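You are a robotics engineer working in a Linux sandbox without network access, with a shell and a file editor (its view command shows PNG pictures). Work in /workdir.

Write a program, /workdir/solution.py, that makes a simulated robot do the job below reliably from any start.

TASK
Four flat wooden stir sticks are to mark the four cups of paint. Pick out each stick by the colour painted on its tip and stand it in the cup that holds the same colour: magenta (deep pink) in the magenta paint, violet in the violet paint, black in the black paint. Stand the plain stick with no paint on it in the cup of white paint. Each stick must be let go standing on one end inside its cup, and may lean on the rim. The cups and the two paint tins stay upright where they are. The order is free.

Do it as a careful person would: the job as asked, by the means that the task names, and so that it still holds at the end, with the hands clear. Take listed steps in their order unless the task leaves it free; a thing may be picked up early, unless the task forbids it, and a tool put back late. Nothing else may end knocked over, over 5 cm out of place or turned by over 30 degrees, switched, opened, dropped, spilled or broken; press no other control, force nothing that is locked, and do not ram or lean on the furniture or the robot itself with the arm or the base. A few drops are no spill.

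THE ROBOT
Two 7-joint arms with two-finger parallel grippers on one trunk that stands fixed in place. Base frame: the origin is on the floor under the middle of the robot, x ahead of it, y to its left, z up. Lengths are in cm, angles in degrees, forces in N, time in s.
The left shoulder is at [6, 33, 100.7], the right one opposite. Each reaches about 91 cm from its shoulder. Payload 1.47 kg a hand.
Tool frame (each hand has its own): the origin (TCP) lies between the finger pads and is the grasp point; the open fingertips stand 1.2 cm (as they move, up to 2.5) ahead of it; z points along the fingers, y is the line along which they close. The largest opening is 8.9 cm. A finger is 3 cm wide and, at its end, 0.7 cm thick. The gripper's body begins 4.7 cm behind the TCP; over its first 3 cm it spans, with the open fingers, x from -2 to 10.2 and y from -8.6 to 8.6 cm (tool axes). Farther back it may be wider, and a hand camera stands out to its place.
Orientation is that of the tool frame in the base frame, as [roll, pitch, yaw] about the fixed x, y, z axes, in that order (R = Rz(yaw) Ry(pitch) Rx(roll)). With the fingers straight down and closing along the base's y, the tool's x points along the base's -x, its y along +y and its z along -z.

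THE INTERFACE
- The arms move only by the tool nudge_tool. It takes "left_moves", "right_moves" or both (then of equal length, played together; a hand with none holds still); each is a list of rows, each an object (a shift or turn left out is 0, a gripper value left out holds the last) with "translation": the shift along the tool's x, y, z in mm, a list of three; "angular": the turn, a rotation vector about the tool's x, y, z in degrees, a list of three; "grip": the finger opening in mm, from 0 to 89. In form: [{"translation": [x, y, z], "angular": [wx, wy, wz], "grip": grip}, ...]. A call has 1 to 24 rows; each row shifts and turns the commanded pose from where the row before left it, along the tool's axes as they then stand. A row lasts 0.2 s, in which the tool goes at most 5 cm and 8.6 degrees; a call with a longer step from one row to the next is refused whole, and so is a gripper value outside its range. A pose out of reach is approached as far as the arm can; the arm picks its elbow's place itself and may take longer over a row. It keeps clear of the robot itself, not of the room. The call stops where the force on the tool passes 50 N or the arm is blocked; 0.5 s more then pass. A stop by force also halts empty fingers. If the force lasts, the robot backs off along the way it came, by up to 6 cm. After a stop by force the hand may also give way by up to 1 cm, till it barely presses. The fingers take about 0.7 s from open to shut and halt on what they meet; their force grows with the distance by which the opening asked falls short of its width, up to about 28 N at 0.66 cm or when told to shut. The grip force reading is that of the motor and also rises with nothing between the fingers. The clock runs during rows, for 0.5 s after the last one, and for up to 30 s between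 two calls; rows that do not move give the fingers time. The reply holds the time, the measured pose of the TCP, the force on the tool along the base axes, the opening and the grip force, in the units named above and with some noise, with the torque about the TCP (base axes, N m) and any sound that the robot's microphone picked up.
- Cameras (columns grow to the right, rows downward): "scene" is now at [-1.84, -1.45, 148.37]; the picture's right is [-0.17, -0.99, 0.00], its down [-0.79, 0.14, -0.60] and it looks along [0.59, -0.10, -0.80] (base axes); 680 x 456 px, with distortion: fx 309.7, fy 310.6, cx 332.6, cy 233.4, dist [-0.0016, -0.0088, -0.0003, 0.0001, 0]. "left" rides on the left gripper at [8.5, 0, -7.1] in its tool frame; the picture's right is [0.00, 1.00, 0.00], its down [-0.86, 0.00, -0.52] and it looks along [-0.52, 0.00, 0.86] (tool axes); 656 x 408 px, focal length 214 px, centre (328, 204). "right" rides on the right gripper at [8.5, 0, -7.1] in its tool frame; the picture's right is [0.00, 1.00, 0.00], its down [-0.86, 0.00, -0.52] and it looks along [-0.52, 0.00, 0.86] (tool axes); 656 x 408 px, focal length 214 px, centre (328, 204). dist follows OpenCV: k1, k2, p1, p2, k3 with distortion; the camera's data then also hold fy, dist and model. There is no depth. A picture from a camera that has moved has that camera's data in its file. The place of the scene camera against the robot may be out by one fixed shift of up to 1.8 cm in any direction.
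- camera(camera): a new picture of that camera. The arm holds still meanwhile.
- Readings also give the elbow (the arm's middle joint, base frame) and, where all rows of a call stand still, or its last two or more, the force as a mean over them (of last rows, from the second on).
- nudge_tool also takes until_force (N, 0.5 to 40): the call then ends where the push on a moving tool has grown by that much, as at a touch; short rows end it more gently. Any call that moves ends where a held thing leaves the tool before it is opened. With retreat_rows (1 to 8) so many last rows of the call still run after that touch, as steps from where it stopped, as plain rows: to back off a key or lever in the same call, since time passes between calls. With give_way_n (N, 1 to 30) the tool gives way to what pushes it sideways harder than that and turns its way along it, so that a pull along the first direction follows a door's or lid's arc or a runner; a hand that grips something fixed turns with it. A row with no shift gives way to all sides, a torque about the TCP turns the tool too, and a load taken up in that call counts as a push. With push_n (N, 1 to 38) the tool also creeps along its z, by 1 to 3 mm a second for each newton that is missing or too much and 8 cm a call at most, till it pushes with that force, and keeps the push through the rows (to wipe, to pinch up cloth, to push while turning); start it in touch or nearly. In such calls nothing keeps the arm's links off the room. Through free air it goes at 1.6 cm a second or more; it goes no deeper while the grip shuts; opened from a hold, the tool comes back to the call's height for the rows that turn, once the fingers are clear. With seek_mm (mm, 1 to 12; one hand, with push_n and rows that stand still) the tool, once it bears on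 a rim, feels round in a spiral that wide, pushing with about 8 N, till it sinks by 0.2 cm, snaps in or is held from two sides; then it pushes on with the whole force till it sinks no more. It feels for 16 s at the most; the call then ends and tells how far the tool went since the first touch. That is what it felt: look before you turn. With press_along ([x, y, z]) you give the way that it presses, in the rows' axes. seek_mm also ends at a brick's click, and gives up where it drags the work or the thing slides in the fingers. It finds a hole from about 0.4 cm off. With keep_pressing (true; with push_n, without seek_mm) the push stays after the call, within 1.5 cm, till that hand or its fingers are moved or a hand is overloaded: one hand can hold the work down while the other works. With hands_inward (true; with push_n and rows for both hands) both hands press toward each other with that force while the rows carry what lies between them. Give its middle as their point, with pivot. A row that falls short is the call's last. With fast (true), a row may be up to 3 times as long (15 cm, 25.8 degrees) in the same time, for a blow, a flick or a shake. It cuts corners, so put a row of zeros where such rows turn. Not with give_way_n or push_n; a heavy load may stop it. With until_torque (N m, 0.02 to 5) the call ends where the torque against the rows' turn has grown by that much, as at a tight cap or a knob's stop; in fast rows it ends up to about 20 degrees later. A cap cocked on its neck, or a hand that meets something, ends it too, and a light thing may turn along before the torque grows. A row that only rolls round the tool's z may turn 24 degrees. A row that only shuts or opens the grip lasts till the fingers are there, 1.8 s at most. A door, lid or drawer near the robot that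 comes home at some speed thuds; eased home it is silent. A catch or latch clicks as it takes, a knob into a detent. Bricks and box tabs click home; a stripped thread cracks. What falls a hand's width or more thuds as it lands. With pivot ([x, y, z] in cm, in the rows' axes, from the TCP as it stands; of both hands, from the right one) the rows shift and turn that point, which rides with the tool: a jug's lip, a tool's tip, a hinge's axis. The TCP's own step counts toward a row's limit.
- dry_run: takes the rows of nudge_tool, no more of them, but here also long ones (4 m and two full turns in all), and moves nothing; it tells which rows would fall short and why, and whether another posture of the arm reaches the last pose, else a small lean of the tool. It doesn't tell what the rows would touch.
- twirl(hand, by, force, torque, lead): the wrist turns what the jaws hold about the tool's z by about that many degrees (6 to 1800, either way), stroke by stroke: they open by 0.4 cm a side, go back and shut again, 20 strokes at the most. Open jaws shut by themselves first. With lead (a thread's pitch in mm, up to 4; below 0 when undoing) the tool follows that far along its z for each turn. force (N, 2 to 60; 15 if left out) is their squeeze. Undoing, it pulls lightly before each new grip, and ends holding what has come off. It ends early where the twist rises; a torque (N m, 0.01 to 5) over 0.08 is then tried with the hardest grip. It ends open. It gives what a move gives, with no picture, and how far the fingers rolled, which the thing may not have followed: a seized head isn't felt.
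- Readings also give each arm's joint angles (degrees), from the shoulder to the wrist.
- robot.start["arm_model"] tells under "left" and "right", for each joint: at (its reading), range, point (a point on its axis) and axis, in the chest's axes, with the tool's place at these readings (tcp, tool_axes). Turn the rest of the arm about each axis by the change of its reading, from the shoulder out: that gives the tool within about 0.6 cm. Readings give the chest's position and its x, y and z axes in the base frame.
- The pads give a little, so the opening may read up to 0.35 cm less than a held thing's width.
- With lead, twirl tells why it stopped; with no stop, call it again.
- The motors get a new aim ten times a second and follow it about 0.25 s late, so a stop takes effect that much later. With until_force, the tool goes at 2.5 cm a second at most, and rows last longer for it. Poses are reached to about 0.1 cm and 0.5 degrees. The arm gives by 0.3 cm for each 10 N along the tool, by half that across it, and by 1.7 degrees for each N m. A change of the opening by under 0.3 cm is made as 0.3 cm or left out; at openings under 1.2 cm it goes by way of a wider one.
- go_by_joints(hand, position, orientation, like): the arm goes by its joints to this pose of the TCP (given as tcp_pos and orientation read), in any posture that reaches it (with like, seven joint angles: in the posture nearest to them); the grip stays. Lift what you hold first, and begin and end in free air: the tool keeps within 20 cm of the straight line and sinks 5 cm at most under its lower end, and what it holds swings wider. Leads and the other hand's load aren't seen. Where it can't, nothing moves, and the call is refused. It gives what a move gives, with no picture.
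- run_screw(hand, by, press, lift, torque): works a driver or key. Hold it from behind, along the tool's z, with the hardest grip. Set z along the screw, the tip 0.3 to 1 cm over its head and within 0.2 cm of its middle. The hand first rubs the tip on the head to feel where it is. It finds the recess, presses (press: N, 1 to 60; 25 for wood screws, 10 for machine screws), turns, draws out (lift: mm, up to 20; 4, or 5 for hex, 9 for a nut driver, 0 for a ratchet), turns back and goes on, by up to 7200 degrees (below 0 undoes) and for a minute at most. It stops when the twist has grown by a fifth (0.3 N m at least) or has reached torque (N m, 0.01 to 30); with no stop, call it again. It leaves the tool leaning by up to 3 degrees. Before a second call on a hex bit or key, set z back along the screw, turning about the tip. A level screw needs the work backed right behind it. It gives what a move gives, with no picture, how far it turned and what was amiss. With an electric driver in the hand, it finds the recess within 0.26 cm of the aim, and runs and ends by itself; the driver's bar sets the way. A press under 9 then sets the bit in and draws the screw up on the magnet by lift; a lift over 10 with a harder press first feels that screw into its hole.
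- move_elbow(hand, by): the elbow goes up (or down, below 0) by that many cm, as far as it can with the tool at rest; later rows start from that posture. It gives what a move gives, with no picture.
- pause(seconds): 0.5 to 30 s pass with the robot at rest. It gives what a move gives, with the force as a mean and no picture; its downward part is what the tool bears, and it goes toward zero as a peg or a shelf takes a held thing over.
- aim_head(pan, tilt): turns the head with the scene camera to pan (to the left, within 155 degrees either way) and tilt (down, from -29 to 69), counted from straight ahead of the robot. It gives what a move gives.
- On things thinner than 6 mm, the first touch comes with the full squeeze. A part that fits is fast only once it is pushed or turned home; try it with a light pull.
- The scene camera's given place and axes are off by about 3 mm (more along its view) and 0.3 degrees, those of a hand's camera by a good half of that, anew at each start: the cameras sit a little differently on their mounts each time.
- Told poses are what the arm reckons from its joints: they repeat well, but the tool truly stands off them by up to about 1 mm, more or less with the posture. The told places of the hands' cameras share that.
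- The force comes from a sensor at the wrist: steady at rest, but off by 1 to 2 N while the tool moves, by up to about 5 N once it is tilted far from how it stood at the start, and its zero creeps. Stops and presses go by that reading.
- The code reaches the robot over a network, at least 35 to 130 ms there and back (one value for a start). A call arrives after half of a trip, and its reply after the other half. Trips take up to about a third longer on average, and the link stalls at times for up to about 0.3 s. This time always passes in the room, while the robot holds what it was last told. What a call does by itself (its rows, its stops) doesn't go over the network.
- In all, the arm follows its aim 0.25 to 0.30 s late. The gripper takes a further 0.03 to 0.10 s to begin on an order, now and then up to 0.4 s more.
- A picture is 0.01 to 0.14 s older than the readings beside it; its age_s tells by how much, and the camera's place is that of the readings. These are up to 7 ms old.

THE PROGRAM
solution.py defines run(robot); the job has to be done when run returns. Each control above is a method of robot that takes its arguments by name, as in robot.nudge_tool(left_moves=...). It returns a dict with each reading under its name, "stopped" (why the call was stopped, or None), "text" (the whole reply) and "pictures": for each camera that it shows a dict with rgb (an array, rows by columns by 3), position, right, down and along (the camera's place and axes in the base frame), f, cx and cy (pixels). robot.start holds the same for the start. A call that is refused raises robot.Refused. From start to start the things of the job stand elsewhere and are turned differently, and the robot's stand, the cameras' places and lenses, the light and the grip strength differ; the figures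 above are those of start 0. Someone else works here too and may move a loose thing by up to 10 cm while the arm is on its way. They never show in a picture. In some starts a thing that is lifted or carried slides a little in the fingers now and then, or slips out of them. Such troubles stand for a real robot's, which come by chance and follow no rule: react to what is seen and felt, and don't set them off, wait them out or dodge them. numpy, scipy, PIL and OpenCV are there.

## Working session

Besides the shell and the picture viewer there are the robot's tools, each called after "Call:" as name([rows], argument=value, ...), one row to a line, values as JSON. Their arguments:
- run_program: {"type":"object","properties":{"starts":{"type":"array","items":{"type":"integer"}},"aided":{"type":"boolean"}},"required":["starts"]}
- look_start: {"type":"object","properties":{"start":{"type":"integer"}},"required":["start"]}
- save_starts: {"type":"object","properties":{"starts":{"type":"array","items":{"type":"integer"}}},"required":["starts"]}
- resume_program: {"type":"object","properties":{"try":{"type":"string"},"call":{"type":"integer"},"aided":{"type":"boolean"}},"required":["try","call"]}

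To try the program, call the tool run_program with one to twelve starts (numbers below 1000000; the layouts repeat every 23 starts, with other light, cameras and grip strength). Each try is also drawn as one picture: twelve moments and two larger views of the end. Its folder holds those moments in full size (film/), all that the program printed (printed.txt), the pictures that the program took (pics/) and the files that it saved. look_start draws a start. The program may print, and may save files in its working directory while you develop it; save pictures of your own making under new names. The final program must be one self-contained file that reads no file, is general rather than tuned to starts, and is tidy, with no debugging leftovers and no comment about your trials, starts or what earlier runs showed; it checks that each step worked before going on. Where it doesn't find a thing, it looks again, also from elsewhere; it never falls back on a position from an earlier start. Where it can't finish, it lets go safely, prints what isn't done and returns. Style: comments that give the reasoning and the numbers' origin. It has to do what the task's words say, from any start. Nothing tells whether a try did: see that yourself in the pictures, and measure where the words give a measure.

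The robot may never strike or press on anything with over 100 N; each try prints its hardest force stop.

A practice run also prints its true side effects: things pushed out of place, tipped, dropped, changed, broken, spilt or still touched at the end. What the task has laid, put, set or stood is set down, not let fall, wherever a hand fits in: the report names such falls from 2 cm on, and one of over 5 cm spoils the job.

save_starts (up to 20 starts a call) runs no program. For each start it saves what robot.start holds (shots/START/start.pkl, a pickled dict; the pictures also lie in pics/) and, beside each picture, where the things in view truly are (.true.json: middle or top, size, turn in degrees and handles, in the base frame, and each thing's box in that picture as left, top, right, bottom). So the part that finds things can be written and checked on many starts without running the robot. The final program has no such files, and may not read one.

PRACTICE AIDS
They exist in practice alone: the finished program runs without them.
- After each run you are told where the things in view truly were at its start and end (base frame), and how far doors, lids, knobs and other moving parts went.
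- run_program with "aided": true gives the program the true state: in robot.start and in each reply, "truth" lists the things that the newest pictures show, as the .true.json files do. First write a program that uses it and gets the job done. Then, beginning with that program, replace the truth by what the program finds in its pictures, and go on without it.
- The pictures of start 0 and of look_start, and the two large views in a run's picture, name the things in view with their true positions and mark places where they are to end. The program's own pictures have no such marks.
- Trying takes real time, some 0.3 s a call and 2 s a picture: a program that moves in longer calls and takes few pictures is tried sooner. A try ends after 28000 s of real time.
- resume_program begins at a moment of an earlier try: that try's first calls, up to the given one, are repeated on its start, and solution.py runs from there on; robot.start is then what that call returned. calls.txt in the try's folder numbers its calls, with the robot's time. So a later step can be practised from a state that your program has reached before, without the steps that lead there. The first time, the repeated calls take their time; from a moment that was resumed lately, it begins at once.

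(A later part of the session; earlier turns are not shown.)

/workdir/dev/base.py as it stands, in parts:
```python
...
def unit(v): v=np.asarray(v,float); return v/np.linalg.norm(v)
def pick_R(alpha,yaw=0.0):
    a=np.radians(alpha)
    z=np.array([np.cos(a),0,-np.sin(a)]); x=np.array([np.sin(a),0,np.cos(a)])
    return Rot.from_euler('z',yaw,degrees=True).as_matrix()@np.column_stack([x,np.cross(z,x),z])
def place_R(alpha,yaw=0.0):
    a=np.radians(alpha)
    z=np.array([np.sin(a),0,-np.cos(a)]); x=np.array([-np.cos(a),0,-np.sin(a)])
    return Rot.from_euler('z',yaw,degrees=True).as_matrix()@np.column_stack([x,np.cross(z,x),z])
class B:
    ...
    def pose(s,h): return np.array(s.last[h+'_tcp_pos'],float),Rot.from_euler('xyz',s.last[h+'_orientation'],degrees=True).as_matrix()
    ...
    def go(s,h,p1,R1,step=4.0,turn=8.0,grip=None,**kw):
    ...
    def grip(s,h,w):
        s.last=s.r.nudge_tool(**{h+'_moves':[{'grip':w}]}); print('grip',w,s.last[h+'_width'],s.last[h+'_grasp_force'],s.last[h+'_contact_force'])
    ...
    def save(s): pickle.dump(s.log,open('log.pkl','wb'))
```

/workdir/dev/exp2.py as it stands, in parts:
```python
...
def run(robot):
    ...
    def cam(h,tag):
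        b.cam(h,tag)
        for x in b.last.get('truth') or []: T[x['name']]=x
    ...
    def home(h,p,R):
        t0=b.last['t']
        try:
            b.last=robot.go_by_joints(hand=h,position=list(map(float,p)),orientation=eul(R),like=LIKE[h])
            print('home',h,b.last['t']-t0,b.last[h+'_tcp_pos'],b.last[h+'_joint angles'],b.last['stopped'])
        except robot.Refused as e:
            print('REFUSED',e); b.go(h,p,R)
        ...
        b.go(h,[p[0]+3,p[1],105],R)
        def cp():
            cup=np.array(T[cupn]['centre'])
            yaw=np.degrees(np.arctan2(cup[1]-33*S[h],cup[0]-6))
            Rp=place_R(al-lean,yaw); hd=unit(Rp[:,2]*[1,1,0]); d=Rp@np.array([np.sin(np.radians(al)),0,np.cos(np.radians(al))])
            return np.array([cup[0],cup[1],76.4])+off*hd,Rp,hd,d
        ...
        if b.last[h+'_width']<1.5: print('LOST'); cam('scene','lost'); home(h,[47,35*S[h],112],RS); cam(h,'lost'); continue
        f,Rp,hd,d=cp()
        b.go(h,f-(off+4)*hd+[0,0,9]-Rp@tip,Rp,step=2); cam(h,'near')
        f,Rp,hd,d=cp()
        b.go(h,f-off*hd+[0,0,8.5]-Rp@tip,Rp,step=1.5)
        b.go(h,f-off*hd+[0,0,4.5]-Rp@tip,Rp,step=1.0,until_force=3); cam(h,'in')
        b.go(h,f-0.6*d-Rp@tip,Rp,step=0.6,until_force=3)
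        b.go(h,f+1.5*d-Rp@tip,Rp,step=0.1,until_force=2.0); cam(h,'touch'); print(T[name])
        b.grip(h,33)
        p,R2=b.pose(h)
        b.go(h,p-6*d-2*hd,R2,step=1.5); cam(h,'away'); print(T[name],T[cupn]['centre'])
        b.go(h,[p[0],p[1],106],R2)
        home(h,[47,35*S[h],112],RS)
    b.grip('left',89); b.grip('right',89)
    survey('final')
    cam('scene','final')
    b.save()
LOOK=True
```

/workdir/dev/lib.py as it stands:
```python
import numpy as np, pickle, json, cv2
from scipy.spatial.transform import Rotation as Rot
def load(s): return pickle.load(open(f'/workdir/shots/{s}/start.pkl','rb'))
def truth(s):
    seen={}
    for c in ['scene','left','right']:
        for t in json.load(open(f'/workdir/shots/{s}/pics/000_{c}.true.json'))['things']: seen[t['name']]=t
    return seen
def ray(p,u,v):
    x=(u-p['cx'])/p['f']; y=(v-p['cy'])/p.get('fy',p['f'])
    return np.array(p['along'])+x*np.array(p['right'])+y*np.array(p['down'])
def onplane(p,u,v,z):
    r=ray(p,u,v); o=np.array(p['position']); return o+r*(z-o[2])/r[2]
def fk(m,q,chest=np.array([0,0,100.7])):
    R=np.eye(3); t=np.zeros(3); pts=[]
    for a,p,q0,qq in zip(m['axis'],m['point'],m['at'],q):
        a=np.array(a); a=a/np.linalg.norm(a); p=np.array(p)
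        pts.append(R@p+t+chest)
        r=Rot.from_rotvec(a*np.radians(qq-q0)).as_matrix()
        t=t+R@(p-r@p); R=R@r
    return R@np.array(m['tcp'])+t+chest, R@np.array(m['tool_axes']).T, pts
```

```bash
cd /workdir; cat > dev/show.py <<'E'
import pickle,cv2,numpy as np,sys
run=sys.argv[1]; idx=eval(sys.argv[2]); cols=int(sys.argv[3]); sc=float(sys.argv[4]) if len(sys.argv)>4 else 1
L=pickle.load(open(f'/workdir/runs/{run}/log.pkl','rb'))
ims=[]
for i in idx:
    l=L[i]; im=np.zeros((456 if any(L[j]['cam']=='scene' for j in idx) else 408,680,3),np.uint8); r=l['pic']['rgb'][:,:,::-1]; im[:r.shape[0],:r.shape[1]]=r
    im=cv2.resize(im,None,fx=sc,fy=sc,interpolation=cv2.INTER_AREA)
    cv2.putText(im,f"{i} {l['cam']} {l['tag']}",(2,14),0,0.5,(0,255,255),1); ims.append(im)
while len(ims)%cols: ims.append(np.zeros_like(ims[0]))
cv2.imwrite('/workdir/dev/m1.png',np.vstack([np.hstack(ims[k:k+cols]) for k in range(0,len(ims),cols)]))
print(' '.join(f"{i}:{l['cam'][0]}-{l['tag']}" for i,l in enumerate(L)))
E
python3 dev/show.py 005_start25 "range(0,12)" 3 0.75
```

```text
0:l-survey 1:r-survey 2:l-survey 3:r-survey 4:s-room 5:s-room 6:s-room 7:l-above 8:l-pre 9:l-at 10:l-lift 11:l-back 12:s-lost 13:l-lost 14:l-above 15:l-pre 16:l-at 17:l-lift 18:l-back 19:l-near 20:l-in 21:l-touch 22:l-away 23:r-above 24:r-pre 25:r-at 26:r-lift 27:r-back 28:r-near 29:r-in 30:r-touch 31:r-away 32:r-above 33:r-pre 34:r-at 35:r-lift 36:r-back 37:r-near 38:r-in 39:r-touch 40:r-away 41:l-final 42:r-final 43:l-final 44:r-final 45:s-final
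```

View /workdir/dev/m1.png

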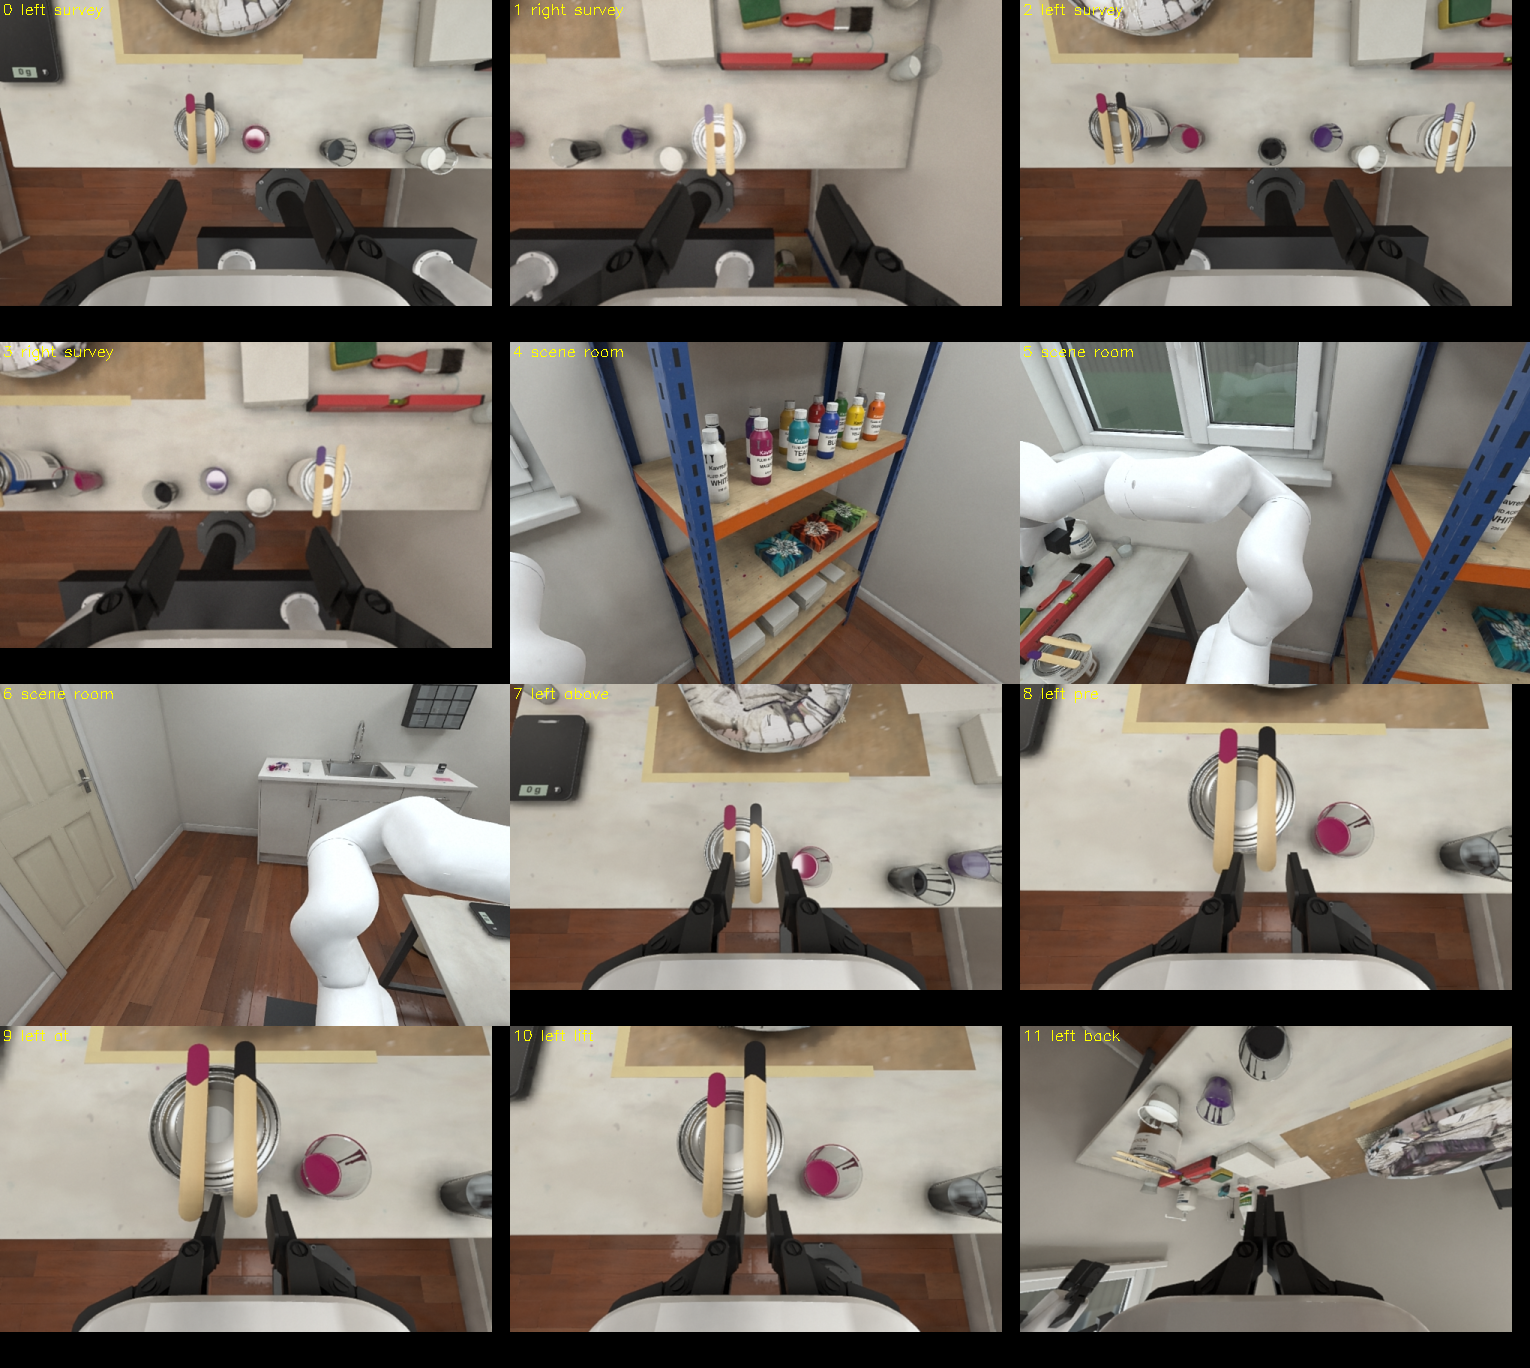

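```bash
cd /workdir; python3 - <<'E'
import sys; sys.path.insert(0,'dev')
from lib import *
L=pickle.load(open('runs/005_start25/log.pkl','rb'))
p4,p5=L[4]['pic'],L[5]['pic']
print(p4['position'],p5['position'])
# shelf corners (0.75 scale montage coords)
def px(u,v,ox,oy): return (u-ox)/.75,(v-oy)/.75
print('far front post foot',onplane(p4,*px(846,624,510,342),0))
r=ray(p4,*px(636,466,510,342)); o=p4['position']; back=o+r*(-83-o[1])/r[1]; print('back near corner',back)
print('front near corner',onplane(p4,*px(697,525,510,342),back[2]),'front far',onplane(p4,*px(906,437,510,342),back[2]))
r=ray(p5,*px(1388,472,1020,342)); o=p5['position']; back=o+r*(-83-o[1])/r[1]; print('back near corner',back)
E
grep -o "right n=.*elbow=\[[^]]*\]" runs/005_start25/printed.txt | sed 's/.*elbow=//' | sort -t, -k1.2 -g | head -4
python3 - <<'E'
s=open('/workdir/dev/exp2.py').read()
a=s.index("        def cp():"); b=s.index("        b.grip(h,33)")
s=s[:a]+'''        off=-1.4; lean=30
        def cp():
            cup=np.array(T[cupn]['centre'])
            yaw=np.degrees(np.arctan2(cup[1]-33*S[h],cup[0]-6))
            Rp=place_R(al-lean,yaw); hd=unit(Rp[:,2]*[1,1,0]); d=Rp@np.array([np.sin(np.radians(al)),0,np.cos(np.radians(al))])
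            return np.array([cup[0],cup[1],76.45])+off*hd,Rp,hd,d
        def lost():
            if b.last[h+'_width']>1.5: return False
            print('LOST'); cam('scene','lost'); home(h,[47,35*S[h],112],RS); b.grip(h,89); cam(h,'lost'); b.go(h,[47,15*S[h],112],RS); cam(h,'lost'); print(T[name]); return True
        if lost(): continue
        f,Rp,hd,d=cp()
        b.go(h,f-3*hd+[0,0,14]-Rp@tip,Rp); cam(h,'back'); print(T[name])
        if lost(): continue
        f,Rp,hd,d=cp()
        b.go(h,f-2*hd+[0,0,8.5]-Rp@tip,Rp,step=2); cam(h,'near')
        if lost(): continue
        f,Rp,hd,d=cp()
        p,Rn=b.pose(h); g=np.array([1.0,0,2.1]); cc=Rn.T@(np.array(T[name]['centre'])-p); tip=cc+7.5*unit(cc-g); print('tip',tip.round(2))
        b.go(h,f+0.8*hd+[0,0,8]-Rp@tip,Rp,step=1.5)
        b.go(h,f+0.8*hd+[0,0,4.5]-Rp@tip,Rp,step=1.0,until_force=3); cam(h,'in')
        b.go(h,f+[0,0,0.5]-Rp@tip,Rp,step=0.5,until_force=3)
        b.go(h,f-[0,0,0.5]-Rp@tip,Rp,step=0.05,until_force=1.0); print('torque',b.last[h+'_torque']); cam(h,'touch'); print(T[name])
'''+s[b:]
s=s.replace("LOOK=True","LOOK=False").replace("print(T[name],T[cupn]['centre'])","print('RESULT',T[name],T[cupn]['centre'])")
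s=s.replace("    b.save()","    b.save(); print('\\n'*3000)")
open('/workdir/dev/exp2.py','w').write(s)
E
cat dev/base.py dev/exp2.py > solution.py
```

```text
[-16.79  -7.89 151.34] [ -8.42 -10.12 151.34]
far front post foot [-120.35544878  -42.73537601    0.        ]
back near corner [-32.52223692 -83.         122.01824631]
front near corner [-32.38176638 -45.78148476 122.01824631] front far [-120.755842    -44.81849601  122.01824631]
back near corner [-31.32291311 -83.         120.09669101]
[-14.6, -23.01, 119.8]
[-12.9, -23.92, 121.8]
[-12.0, -34.91, 124.3]
[-11.8, -33.82, 124.58]
```

Call:
run_program(starts=[0,1,3,4,5,6], aided=true)

```text
start 0: the program ran to its end; ended at 154 s after 123 calls; force stops 0; side effects: none; picture: runs/006_start0/film.png
truly, at the start (base frame, cm): magenta-tipped stir stick middle [55.0, 31.5, 87.9], turned 0.0 degrees; cup of magenta paint middle [53.3, 17.3, 79.6], turned 77.0 degrees; violet-tipped stir stick middle [53.0, -40.5, 87.9], turned 0.0 degrees; cup of violet paint middle [53.0, -11.7, 79.6], turned -134.0 degrees; black-tipped stir stick middle [55.3, 27.5, 87.9], turned 0.0 degrees; cup of black paint middle [53.0, 3.7, 79.6], turned 136.0 degrees; spare stir stick middle [53.3, -44.5, 87.9], turned 0.0 degrees; cup of white paint middle [53.2, -29.1, 79.6], turned 58.0 degrees; primer tin middle [55.3, 30.0, 81.9], turned -90.0 degrees; wood stain tin middle [53.3, -42.0, 81.9], turned -90.0 degrees
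truly, at the end (base frame, cm): magenta-tipped stir stick middle [55.7, 16.7, 82.4], turned 161.0 degrees; cup of magenta paint middle [53.3, 17.3, 79.6], turned 77.0 degrees; violet-tipped stir stick middle [55.2, -10.6, 82.4], turned -153.0 degrees; cup of violet paint middle [53.0, -11.7, 79.6], turned -134.0 degrees; black-tipped stir stick middle [55.1, 2.4, 82.4], turned 145.0 degrees; cup of black paint middle [53.0, 3.7, 79.6], turned 136.0 degrees; spare stir stick middle [55.7, -28.7, 82.5], turned -173.0 degrees; cup of white paint middle [53.2, -29.1, 79.6], turned 58.0 degrees; wood stain tin middle [53.3, -42.0, 81.9], turned -90.0 degrees; primer tin middle [55.3, 30.0, 81.9], turned -90.0 degrees
truly, parts that move: paint tray turns from 0 (shut) to 360 (open) degrees: 0 at the start, 0 to 0 on the way, 0 at the end; dial turns from 0 (shut) to 355 (open) degrees: 0 at the start, 0 to 0 on the way, 0 at the end

start 1: the program ran to its end; ended at 157 s after 123 calls; force stops 0; side effects: none; picture: runs/006_start1/film.png
truly, at the start (base frame, cm): magenta-tipped stir stick middle [56.7, 35.0, 87.9], turned 0.0 degrees; cup of magenta paint middle [46.5, 16.9, 79.6], turned -41.0 degrees; violet-tipped stir stick middle [54.7, -37.0, 87.9], turned 0.0 degrees; cup of violet paint middle [45.8, -13.2, 79.6], turned 55.0 degrees; black-tipped stir stick middle [57.0, 31.0, 87.9], turned 0.0 degrees; cup of black paint middle [48.8, 2.0, 79.6], turned 167.0 degrees; spare stir stick middle [55.0, -41.0, 87.9], turned 0.0 degrees; cup of white paint middle [53.9, -25.6, 79.6], turned -148.0 degrees; wood stain tin middle [55.0, -38.5, 81.9], turned -90.0 degrees; primer tin middle [57.0, 33.5, 81.9], turned -90.0 degrees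; new canvas middle [76.5, -22.0, 78.0], turned -87.0 degrees
truly, at the end (base frame, cm): magenta-tipped stir stick middle [48.7, 15.8, 82.4], turned 155.0 degrees; cup of magenta paint middle [46.5, 16.9, 79.6], turned -41.0 degrees; violet-tipped stir stick middle [48.1, -12.3, 82.4], turned -154.0 degrees; cup of violet paint middle [45.8, -13.3, 79.6], turned 55.0 degrees; black-tipped stir stick middle [50.7, 0.5, 82.4], turned 142.0 degrees; cup of black paint middle [48.8, 2.0, 79.6], turned 167.0 degrees; spare stir stick middle [56.5, -25.3, 82.6], turned -171.0 degrees; cup of white paint middle [53.9, -25.6, 79.6], turned -148.0 degrees; wood stain tin middle [55.0, -38.5, 81.9], turned -90.0 degrees; primer tin middle [57.0, 33.5, 81.9], turned -90.0 degrees; spirit level middle [68.5, -51.0, 78.6], turned -90.0 degrees
truly, parts that move: paint tray turns from 0 (shut) to 360 (open) degrees: 0 at the start, 0 to 0 on the way, 0 at the end; dial turns from 0 (shut) to 355 (open) degrees: 0 at the start, 0 to 0 on the way, 0 at the end

start 3: the program ran to its end; ended at 161 s after 123 calls; force stops 0; side effects: none; picture: runs/006_start3/film.png
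truly, at the start (base frame, cm): magenta-tipped stir stick middle [66.3, 36.5, 87.9], turned 0.0 degrees; cup of magenta paint middle [57.4, 12.0, 79.6], turned 173.0 degrees; violet-tipped stir stick middle [64.3, -35.5, 87.9], turned 0.0 degrees; cup of violet paint middle [53.2, -8.6, 79.6], turned -52.0 degrees; black-tipped stir stick middle [66.6, 32.5, 87.9], turned 0.0 degrees; cup of black paint middle [55.4, 2.9, 79.6], turned -90.0 degrees; spare stir stick middle [64.6, -39.5, 87.9], turned 0.0 degrees; cup of white paint middle [59.7, -25.9, 79.6], turned 78.0 degrees
truly, at the end (base frame, cm): magenta-tipped stir stick middle [59.7, 11.0, 82.4], turned 160.0 degrees; cup of magenta paint middle [57.4, 12.0, 79.6], turned 173.0 degrees; violet-tipped stir stick middle [55.4, -7.5, 82.4], turned -153.0 degrees; cup of violet paint middle [53.2, -8.6, 79.6], turned -52.0 degrees; black-tipped stir stick middle [57.4, 1.5, 82.4], turned 151.0 degrees; cup of black paint middle [55.4, 2.9, 79.6], turned -90.0 degrees; spare stir stick middle [62.2, -25.3, 82.5], turned -171.0 degrees; cup of white paint middle [59.7, -25.9, 79.6], turned 78.0 degrees; wood stain tin middle [64.6, -37.0, 81.9], turned -90.0 degrees; primer tin middle [66.6, 35.0, 81.9], turned -90.0 degrees
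truly, parts that move: paint tray turns from 0 (shut) to 360 (open) degrees: 0 at the start, 0 to 0 on the way, 0 at the end; dial turns from 0 (shut) to 355 (open) degrees: 0 at the start, 0 to 0 on the way, 0 at the end

start 4: the program ran to its end; ended at 168 s after 123 calls; force stops 0; side effects: none; picture: runs/006_start4/film.png
truly, at the start (base frame, cm): magenta-tipped stir stick middle [56.7, 24.7, 87.9], turned 0.0 degrees; cup of magenta paint middle [46.0, 7.0, 79.6], turned 112.0 degrees; violet-tipped stir stick middle [54.7, -47.3, 87.9], turned 0.0 degrees; cup of violet paint middle [45.2, -17.3, 79.6], turned -15.0 degrees; black-tipped stir stick middle [57.0, 20.7, 87.9], turned 0.0 degrees; cup of black paint middle [50.0, -6.1, 79.6], turned -171.0 degrees; spare stir stick middle [55.0, -51.3, 87.9], turned 0.0 degrees; cup of white paint middle [48.2, -30.4, 79.6], turned 23.0 degrees; primer tin middle [57.0, 23.2, 81.9], turned -90.0 degrees
truly, at the end (base frame, cm): magenta-tipped stir stick middle [48.1, 5.7, 82.4], turned 148.0 degrees; cup of magenta paint middle [46.0, 7.0, 79.6], turned 112.0 degrees; violet-tipped stir stick middle [47.4, -16.2, 82.4], turned -158.0 degrees; cup of violet paint middle [45.2, -17.3, 79.6], turned -15.0 degrees; black-tipped stir stick middle [51.8, -7.8, 82.4], turned 139.0 degrees; cup of black paint middle [50.0, -6.1, 79.6], turned -171.0 degrees; spare stir stick middle [50.7, -30.0, 82.5], turned -175.0 degrees; cup of white paint middle [48.2, -30.4, 79.6], turned 23.0 degrees; wood stain tin middle [55.0, -48.8, 81.9], turned -90.0 degrees; primer tin middle [57.0, 23.2, 81.9], turned -90.0 degrees; spirit level middle [68.5, -56.0, 78.6], turned -90.0 degrees
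truly, parts that move: paint tray turns from 0 (shut) to 360 (open) degrees: 0 at the start, 0 to 0 on the way, 0 at the end; dial turns from 0 (shut) to 355 (open) degrees: 0 at the start, 0 to 0 on the way, 0 at the end

start 5: the program ran to its end; ended at 163 s after 125 calls; force stops 0; side effects: none; picture: runs/006_start5/film.png
truly, at the start (base frame, cm): magenta-tipped stir stick middle [51.7, 17.7, 87.9], turned 0.0 degrees; cup of magenta paint middle [47.0, 1.2, 79.6], turned -90.0 degrees; violet-tipped stir stick middle [49.7, -54.3, 87.9], turned 0.0 degrees; cup of violet paint middle [43.4, -23.9, 79.6], turned -95.0 degrees; black-tipped stir stick middle [52.0, 13.7, 87.9], turned 0.0 degrees; cup of black paint middle [41.4, -8.3, 79.6], turned 6.0 degrees; spare stir stick middle [50.0, -58.3, 87.9], turned 0.0 degrees; cup of white paint middle [44.2, -39.6, 79.6], turned -25.0 degrees; primer tin middle [52.0, 16.2, 81.9], turned -90.0 degrees; wood stain tin middle [50.0, -55.8, 81.9], turned -90.0 degrees
truly, at the end (base frame, cm): magenta-tipped stir stick middle [48.8, -0.4, 82.4], turned 141.0 degrees; cup of magenta paint middle [47.0, 1.2, 79.6], turned -90.0 degrees; violet-tipped stir stick middle [45.7, -23.4, 82.4], turned -167.0 degrees; cup of violet paint middle [43.4, -23.9, 79.6], turned -95.0 degrees; black-tipped stir stick middle [42.9, -10.2, 82.4], turned 130.0 degrees; cup of black paint middle [41.4, -8.3, 79.6], turned 6.0 degrees; spare stir stick middle [46.7, -40.0, 82.4], turned 170.0 degrees; cup of white paint middle [44.2, -39.6, 79.6], turned -25.0 degrees; wood stain tin middle [50.0, -55.8, 81.9], turned -90.0 degrees; primer tin middle [52.0, 16.2, 81.9], turned -90.0 degrees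; new canvas middle [71.5, -32.0, 78.0], turned -87.0 degrees; spirit level middle [63.5, -61.0, 78.6], turned -90.0 degrees
truly, parts that move: paint tray turns from 0 (shut) to 360 (open) degrees: 0 at the start, 0 to 0 on the way, 0 at the end; medium pump slides from 0 (shut) to 13 (open) mm: -0 at the start, -0 to -0 on the way, -0 at the end; dial turns from 0 (shut) to 355 (open) degrees: 0 at the start, 0 to 0 on the way, 0 at the end

start 6: the program ran to its end; ended at 156 s after 123 calls; force stops 0; side effects: none; picture: runs/006_start6/film.png
truly, at the start (base frame, cm): magenta-tipped stir stick middle [56.7, 25.1, 87.9], turned 0.0 degrees; cup of magenta paint middle [52.4, 6.0, 79.6], turned 11.0 degrees; violet-tipped stir stick middle [54.7, -46.9, 87.9], turned 0.0 degrees; cup of violet paint middle [50.4, -18.1, 79.6], turned -158.0 degrees; black-tipped stir stick middle [57.0, 21.1, 87.9], turned 0.0 degrees; cup of black paint middle [48.2, -8.0, 79.6], turned 3.0 degrees; spare stir stick middle [55.0, -50.9, 87.9], turned 0.0 degrees; cup of white paint middle [51.1, -28.9, 79.6], turned -97.0 degrees; primer tin middle [57.0, 23.6, 81.9], turned -90.0 degrees; wood stain tin middle [55.0, -48.4, 81.9], turned -90.0 degrees
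truly, at the end (base frame, cm): magenta-tipped stir stick middle [54.5, 4.8, 82.4], turned 148.0 degrees; cup of magenta paint middle [52.4, 6.0, 79.6], turned 11.0 degrees; violet-tipped stir stick middle [52.8, -17.5, 82.4], turned -164.0 degrees; cup of violet paint middle [50.4, -18.1, 79.6], turned -158.0 degrees; black-tipped stir stick middle [50.0, -9.7, 82.4], turned 135.0 degrees; cup of black paint middle [48.2, -8.0, 79.6], turned 3.0 degrees; spare stir stick middle [53.7, -28.6, 82.7], turned -174.0 degrees; cup of white paint middle [51.1, -28.9, 79.6], turned -97.0 degrees; wood stain tin middle [55.0, -48.4, 81.9], turned -90.0 degrees; primer tin middle [57.0, 23.6, 81.9], turned -90.0 degrees; spirit level middle [68.5, -56.0, 78.6], turned -90.0 degrees
truly, parts that move: paint tray turns from 0 (shut) to 360 (open) degrees: 0 at the start, 0 to 0 on the way, 0 at the end; dial turns from 0 (shut) to 355 (open) degrees: 0 at the start, 0 to 0 on the way, 0 at the end
```

```bash
cd /workdir; for s in 1 6; do echo == $s; sed -E 's/ elbow=\[[^]]*\]//; s/ pics=\[\]//; s/; the commanded pose.*//; s/.size.: \[15.0, 1.8, 0.2\], //; s/the force on the tool changed.*//; s/ stir stick//; s/.name.: //' runs/006_start$s/printed.txt | grep -v '^$' | grep -A3 -E "^(tip|STOP|RESULT)" | grep -E "^(tip|STOP|RESULT|torque|\{)|n=2[01] " | cut -c1-175; done; grep -h STOP runs/006_start*/printed.txt | cut -c1-30 | sort | uniq -c | sort -k5,5n | awk '{printf "%s:%s ",$6,$1}'
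```

```text
== 1
tip [11.68  0.24 10.83]
STOP stopped in row 15 (left hand): 
t=40.5 left n=21 err=[ 0.02 -0.    0.49] rot=0.36 q=[-77.5, -44.8, 101.7, 111.9, 61.9, 50.1, 141.3] F=[-1.7, 0.4, -1.1] w=1.81
torque [-0.11, -0.27, 0.05]
{'black-tipped', 'centre': [50.7, 0.5, 82.9], 'yaw': 142.0, 'tilt': 60, 'foot_top_z': [76.4, 89.5]}
RESULT {'black-tipped', 'centre': [50.7, 0.5, 82.4], 'yaw': 142.0, 'tilt': 52, 'foot_top_z': [76.4, 88.3]} [48.8, 2.0, 79.6]
tip [11.93  0.12 10.76]
STOP stopped in row 5 (left hand): 
t=71.0 left n=21 err=[0.01 0.01 0.89] rot=0.21 q=[-34.8, -3.3, 56.8, 136.3, 6.0, 25.7, 175.8] F=[-1.1, 0.4, -0.6] w=1.81
torque [-0.06, -0.19, 0.02]
{'magenta-tipped', 'centre': [49.1, 15.8, 83.0], 'yaw': 157.0, 'tilt': 62, 'foot_top_z': [76.4, 89.7]}
RESULT {'magenta-tipped', 'centre': [48.7, 15.8, 82.4], 'yaw': 155.0, 'tilt': 52, 'foot_top_z': [76.4, 88.3]} [46.5, 16.9, 79.6]
tip [11.8   0.35 10.67]
STOP stopped in row 10 (right hand): 
torque [0.05, -0.02, 0.02]
{'violet-tipped', 'centre': [48.2, -12.2, 82.9], 'yaw': -155.0, 'tilt': 60, 'foot_top_z': [76.4, 89.4]}
RESULT {'violet-tipped', 'centre': [48.1, -12.3, 82.4], 'yaw': -154.0, 'tilt': 52, 'foot_top_z': [76.4, 88.4]} [45.8, -13.3, 79.6]
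tip [11.65  0.24 10.65]
STOP stopped in row 10 (right hand): 
torque [0.08, -0.01, 0.03]
{'spare', 'centre': [56.4, -25.3, 83.0], 'yaw': -171.0, 'tilt': 60, 'foot_top_z': [76.4, 89.5]}
RESULT {'spare', 'centre': [56.5, -25.3, 82.6], 'yaw': -171.0, 'tilt': 50, 'foot_top_z': [76.8, 88.4]} [53.9, -25.6, 79.6]
== 6
tip [11.88 -0.05 10.88]
STOP stopped in row 12 (left hand): 
t=39.2 left n=20 err=[ 0.02 -0.05  0.5 ] rot=0.27 q=[63.3, 26.4, -21.7, 100.8, 16.3, 35.1, 169.4] F=[0.4, 0.2, 0.4] w=1.8
torque [0.0, 0.06, -0.01]
{'black-tipped', 'centre': [50.0, -9.8, 82.9], 'yaw': 136.0, 'tilt': 60, 'foot_top_z': [76.4, 89.5]}
RESULT {'black-tipped', 'centre': [50.0, -9.7, 82.4], 'yaw': 135.0, 'tilt': 51, 'foot_top_z': [76.5, 88.3]} [48.2, -8.0, 79.6]
tip [11.53  0.08 10.97]
STOP stopped in row 13 (left hand): 
t=71.8 left n=21 err=[ 0.1  -0.04  0.45] rot=0.38 q=[-84.7, -47.0, 101.4, 109.9, 63.5, 52.2, 140.8] F=[0.0, 0.3, 0.2] w=1.8
torque [-0.03, 0.0, -0.01]
{'magenta-tipped', 'centre': [54.4, 4.8, 82.9], 'yaw': 149.0, 'tilt': 60, 'foot_top_z': [76.4, 89.5]}
RESULT {'magenta-tipped', 'centre': [54.5, 4.8, 82.4], 'yaw': 148.0, 'tilt': 52, 'foot_top_z': [76.4, 88.3]} [52.4, 6.0, 79.6]
tip [11.63  0.17 10.91]
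STOP stopped in row 14 (right hand): 
torque [0.02, -0.06, -0.01]
{'violet-tipped', 'centre': [52.8, -17.4, 83.0], 'yaw': -163.0, 'tilt': 60, 'foot_top_z': [76.4, 89.6]}
RESULT {'violet-tipped', 'centre': [52.8, -17.5, 82.4], 'yaw': -164.0, 'tilt': 52, 'foot_top_z': [76.4, 88.3]} [50.4, -18.1, 79.6]
tip [11.7  -0.14 10.81]
STOP stopped in row 11 (right hand): 
torque [-0.02, -0.02, -0.02]
{'spare', 'centre': [53.7, -28.6, 82.9], 'yaw': -173.0, 'tilt': 60, 'foot_top_z': [76.4, 89.5]}
RESULT {'spare', 'centre': [53.7, -28.6, 82.7], 'yaw': -174.0, 'tilt': 49, 'foot_top_z': [76.9, 88.4]} [51.1, -28.9, 79.6]
10:1 11:1 12:1 12:1 13:1 14:1 15:1 15:1 5:1 6:1 9:1 14:2 10:3 11:4 13:4 
```

```bash
cd /workdir; cat >> dev/lib.py <<'E'
def proj(p,X):
    d=np.asarray(X,float)-np.array(p['position']); z=d@np.array(p['along'])
    return np.stack([p['cx']+p['f']*(d@np.array(p['right']))/z,p['cy']+p.get('fy',p['f'])*(d@np.array(p['down']))/z],-1)
def logs(pat):
    import glob
    for f in sorted(glob.glob(f'/workdir/runs/{pat}/log.pkl')):
        yield f.split('/')[-2],pickle.load(open(f,'rb'))
E
python3 - <<'E'
import sys; sys.path.insert(0,'dev')
from lib import *
np.set_printoptions(precision=2,suppress=True,linewidth=200)
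def col(p,X):
    u,v=np.round(proj(p,X)).astype(int)
    if not(2<u<654 and 2<v<406): return np.full(3,np.nan)
    return p['rgb'][v-1:v+2,u-1:u+2].reshape(-1,3).mean(0)
def f(c,w):
    c=(c+4)/(w+4); return f"{np.log(c[0]/c[1]):5.2f},{np.log(c[2]/c[1]):5.2f},{c.max():4.2f}"
tiles=[]
for name,L in logs('00[56]*'):
    T={}
    for l in L[:4]:
        for t in l['truth']: T[t['name']]=np.array(t['centre'])
    for l in L[:2]:
        p=l['pic']; im=p['rgb'].astype(float); top=im[:240].reshape(-1,3)
        ok=(top.max(1)-top.min(1))/(top.max(1)+1)<0.2; ok&=top.mean(1)>np.percentile(top.mean(1),40); w=np.median(top[ok],0)
        if l['cam']=='left':
            s=T['black-tipped stir stick']; m=T['magenta-tipped stir stick']
            print(name[4:],'L',w,'wood',f(col(p,s),w),'blk',f(col(p,s+[6,0,0]),w),'mag',f(col(p,m+[6,0,0]),w),'kraft',f(col(p,[s[0]+20,s[1]-15,76]),w),'tape',f(col(p,[s[0]+15.3,s[1]-5,76]),w))
        else:
            s=T['spare stir stick']; m=T['violet-tipped stir stick']
            print(name[4:],'R',w,'wood',f(col(p,s),w),'vio',f(col(p,m+[6,0,0]),w),'spot',f(col(p,s+[0,2.3,0]),w))
    row=[]
    for c in ('white','violet','black','magenta'):
        X=T[f'cup of {c} paint']
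        for l in L[:4]:
            u,v=np.round(proj(l['pic'],X)).astype(int)
            im=cv2.copyMakeBorder(l['pic']['rgb'],300,300,300,300,cv2.BORDER_CONSTANT)
            row.append(im[v+300-32:v+300+32,u+300-32:u+300+32] if -250<u<900 else np.zeros((64,64,3),np.uint8))
    tiles.append(np.hstack(row))
cv2.imwrite('dev/m1.png',cv2.resize(np.vstack(tiles)[:,:,::-1],None,fx=1.9,fy=1.9,interpolation=cv2.INTER_CUBIC))
E
```

```text
start25 L [201. 197. 185.] wood  0.10,-0.20,1.07 blk  0.00, 0.05,0.33 mag  1.04, 0.60,0.73 kraft  0.11,-0.12,0.87 tape  0.00, 0.01,1.03
start25 R [195. 186. 173.] wood  0.07,-0.18,1.20 vio  0.08, 0.25,0.92 spot  0.21,-0.19,0.83
start0 L [212. 215. 208.] wood  0.05,-0.16,1.11 blk -0.01, 0.05,0.51 mag  0.70, 0.39,0.80 kraft  0.04,-0.20,1.06 tape -0.00, 0.01,1.05
start0 R [205. 201. 188.] wood  0.04,-0.16,1.16 vio  0.23, 0.49,0.75 spot  0.26,-0.26,0.80
start1 L [203. 200. 188.] wood  0.09,-0.19,1.11 blk -0.00, 0.06,0.38 mag  0.88, 0.50,0.75 kraft  0.13,-0.18,0.85 tape  0.12,-0.17,0.82
start1 R [202. 194. 177.] wood  0.06,-0.18,1.23 vio  0.23, 0.50,0.75 spot  0.26,-0.25,0.80
start3 L [214. 207. 199.] wood  0.09,-0.21,1.06 blk  0.02, 0.07,0.23 mag  1.13, 0.68,0.70 kraft   nan,  nan, nan tape  0.05,-0.04,0.69
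start3 R [240. 228. 218.] wood -0.04,-0.17,1.11 vio  0.43, 0.78,0.68 spot  0.31,-0.33,0.76
start4 L [205. 209. 201.] wood  0.08,-0.18,1.13 blk -0.02, 0.03,0.39 mag  0.68, 0.36,0.82 kraft  0.13,-0.16,0.89 tape  0.12,-0.15,0.89
start4 R [205. 198. 190.] wood  0.05,-0.15,1.18 vio  0.31, 0.65,0.72 spot  0.24,-0.20,0.83
start5 L [213. 215. 210.] wood  0.07,-0.18,1.12 blk -0.01, 0.06,0.37 mag  0.60, 0.33,0.83 kraft  0.13,-0.17,0.84 tape  0.12,-0.15,0.85
start5 R [206. 214. 208.] wood  0.08,-0.19,1.12 vio  0.21, 0.49,0.72 spot  0.25,-0.23,0.74
start6 L [221. 217. 197.] wood  0.06,-0.16,1.11 blk  0.01, 0.05,0.39 mag  0.68, 0.37,0.81 kraft  0.14,-0.19,0.81 tape  0.13,-0.16,0.85
start6 R [207. 193. 172.] wood  0.05,-0.16,1.17 vio  0.34, 0.67,0.69 spot  0.26,-0.26,0.79
```

View /workdir/dev/m1.png

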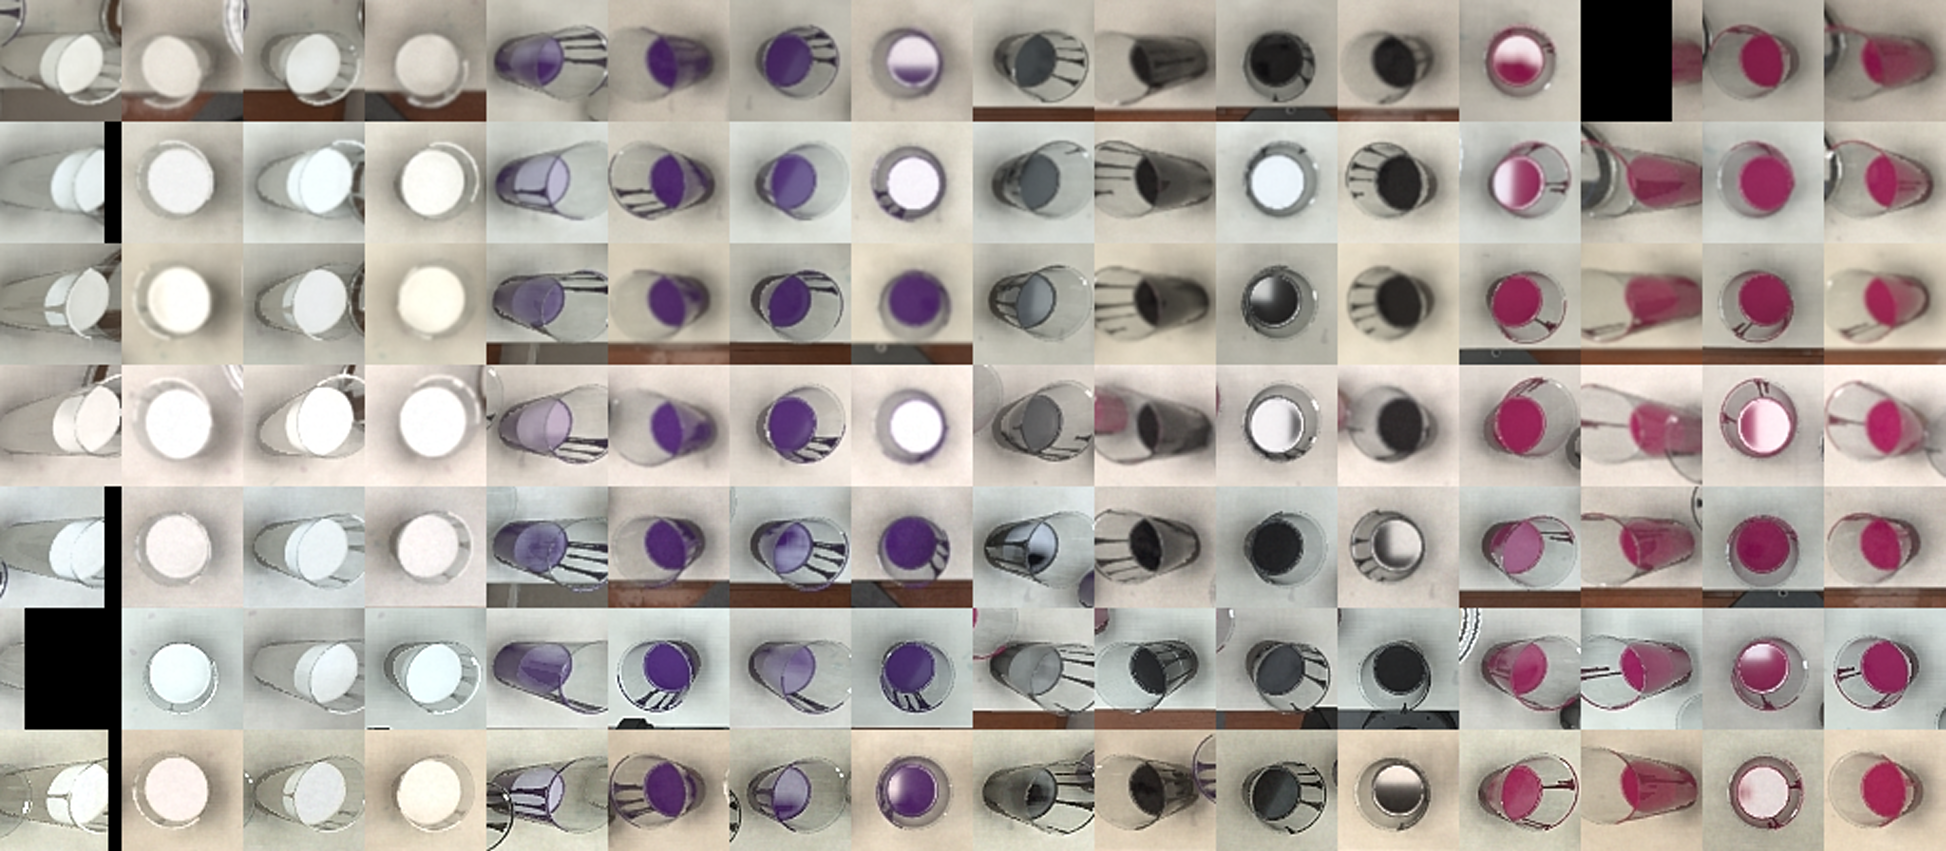

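```bash
cd /workdir; cat > dev/exp3.py <<'E'
LIKE={'left':[10,-30,-5,135,-5,60,5],'right':[10,-30,-5,135,-5,60,5]}
def eul(R): return Rot.from_matrix(R).as_euler('xyz',degrees=True).tolist()
def run(robot):
    b=B(robot)
    T={}
    def cam(h,tag):
        b.cam(h,tag)
        for x in b.last.get('truth') or []: T[x['name']]=x
    def sh(n): t=T[n]; return f"{n[:6]} {t['centre']} yaw {t['yaw']} tilt {t['tilt']} z {t['foot_top_z']}"
    for x in robot.start['truth']: T[x['name']]=x
    rng=np.random.default_rng(int(robot.start['pictures']['scene']['f']*10))
    def home(h,p,R): b.last=robot.go_by_joints(hand=h,position=list(map(float,p)),orientation=eul(R),like=LIKE[h])
    S={'left':1,'right':-1}
    RS=pick_R(68)
    home('left',[47,30,112],RS); home('right',[47,-40,112],RS)
    cam('left','survey'); cam('right','survey')
    b.go('left',[47,8,112],RS); cam('left','survey'); b.go('left',[47,35,112],RS)
    b.go('right',[47,-15,112],RS); cam('right','survey'); b.go('right',[47,-40,112],RS)
    for h,name,cupn in (('left','black-tipped stir stick','cup of black paint'),('left','magenta-tipped stir stick','cup of magenta paint'),('right','violet-tipped stir stick','cup of violet paint'),('right','spare stir stick','cup of white paint')):
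      c0=np.array(T[name]['centre'])
      if abs(c0[2]-87.9)>0.1: continue
      for rep in range(2):
        al=50; R=pick_R(al,(T[name]['yaw']+90)%180-90)
        c=np.array(T[name]['centre']); ax=unit(R[:,2]*[1,1,0]); p=c-5.7*ax-[0,0,0.1]-R@np.array([1.5,0,2.5])
        b.go(h,p+[2,0,8],R,grip=33); b.go(h,p+[0,0,2],R,step=2.5); b.go(h,p,R,step=0.4,until_force=3); b.grip(h,0)
        if abs(b.last[h+'_width']-1.8)>0.3: print('@NOGRIP'); b.grip(h,40); b.go(h,p+[5,0,14],R); break
        b.go(h,p+[0,0,3],R,step=1)
        tip=R.T@(c+7.5*ax-p)
        cup=np.array(T[cupn]['centre']); Rp=place_R(16,0); goal=np.array([cup[0]-2,cup[1],91])-Rp@tip
        b.go(h,p+[0,0,9],R)
        rows=b.rows(h,goal,Rp); k=int(rng.uniform(0,1.1)*len(rows))
        rows=rows[:k][:22]+[{'grip':40}]
        b.last=robot.nudge_tool(**{h+'_moves':rows})
        p,Rn=b.pose(h); b.go(h,[p[0],p[1],108],Rn)
        home(h,[47,p[1],112],RS); b.grip(h,89); cam(h,'lost')
        b.go(h,[54,p[1]+S[h]*14,112],RS); cam(h,'lost')
        b.go(h,[44,p[1]+S[h]*20,112],RS); cam(h,'lost')
        print('@dropped at',k,sh(name),'cup',cup)
        t=T[name]; c=np.array(t['centre'])
        if t['foot_top_z'][1]-t['foot_top_z'][0]>0.6 or c[2]<70: break
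        if c[2]<80 and min(np.hypot(*(np.array(T[n]['centre'])-c)[:2])-(3.5 if 'cup' in n else 9) for n in T if 'cup' in n or ' tin' in n)<2.5: print('@crowded'); break
        yaw=(t['yaw']+90)%180-90
        Rt=pick_R(90,yaw); pt=c+[0,0,2.35]
        b.go(h,[pt[0],pt[1],102],Rt,grip=33); cam(h,'topabove'); b.go(h,pt+[0,0,3],Rt,step=2.5); cam(h,'toppre')
        b.go(h,pt+[0,0,0.6],Rt,step=1); b.go(h,pt-[0,0,0.8],Rt,step=0.05,until_force=2.0)
        p,_=b.pose(h); print('@touch',(p-pt).round(2),b.last[h+'_contact_force'])
        b.grip(h,0); print('@pinch',b.last[h+'_width'],b.last[h+'_contact_force'])
        b.go(h,p+[0,0,3],Rt,step=0.7); cam(h,'toplift'); print('@lift',b.last[h+'_width'],sh(name))
        if b.last[h+'_width']<1.5: b.go(h,[p[0],p[1],108],Rt); break
        b.go(h,[p[0],p[1],96],Rt); Rt=pick_R(90,0); b.go(h,[c0[0]-0.5,c0[1],96],Rt); b.go(h,[c0[0]-0.5,c0[1],91],Rt,step=1.5); b.go(h,[c0[0]-0.5,c0[1],89.5],Rt,step=0.05,until_force=2.0)
        b.grip(h,30); b.go(h,[c0[0],c0[1],100],Rt,step=2); home(h,[47,c0[1],112],RS); cam(h,'laid'); print('@laid',sh(name))
      p,Rn=b.pose(h); b.go(h,[p[0],p[1],110],Rn); home(h,[47,35*S[h],112],RS)
    b.save(); print('\n'*3000)
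E
cat dev/base.py dev/exp3.py > solution.py
```

```text
(no output)
```

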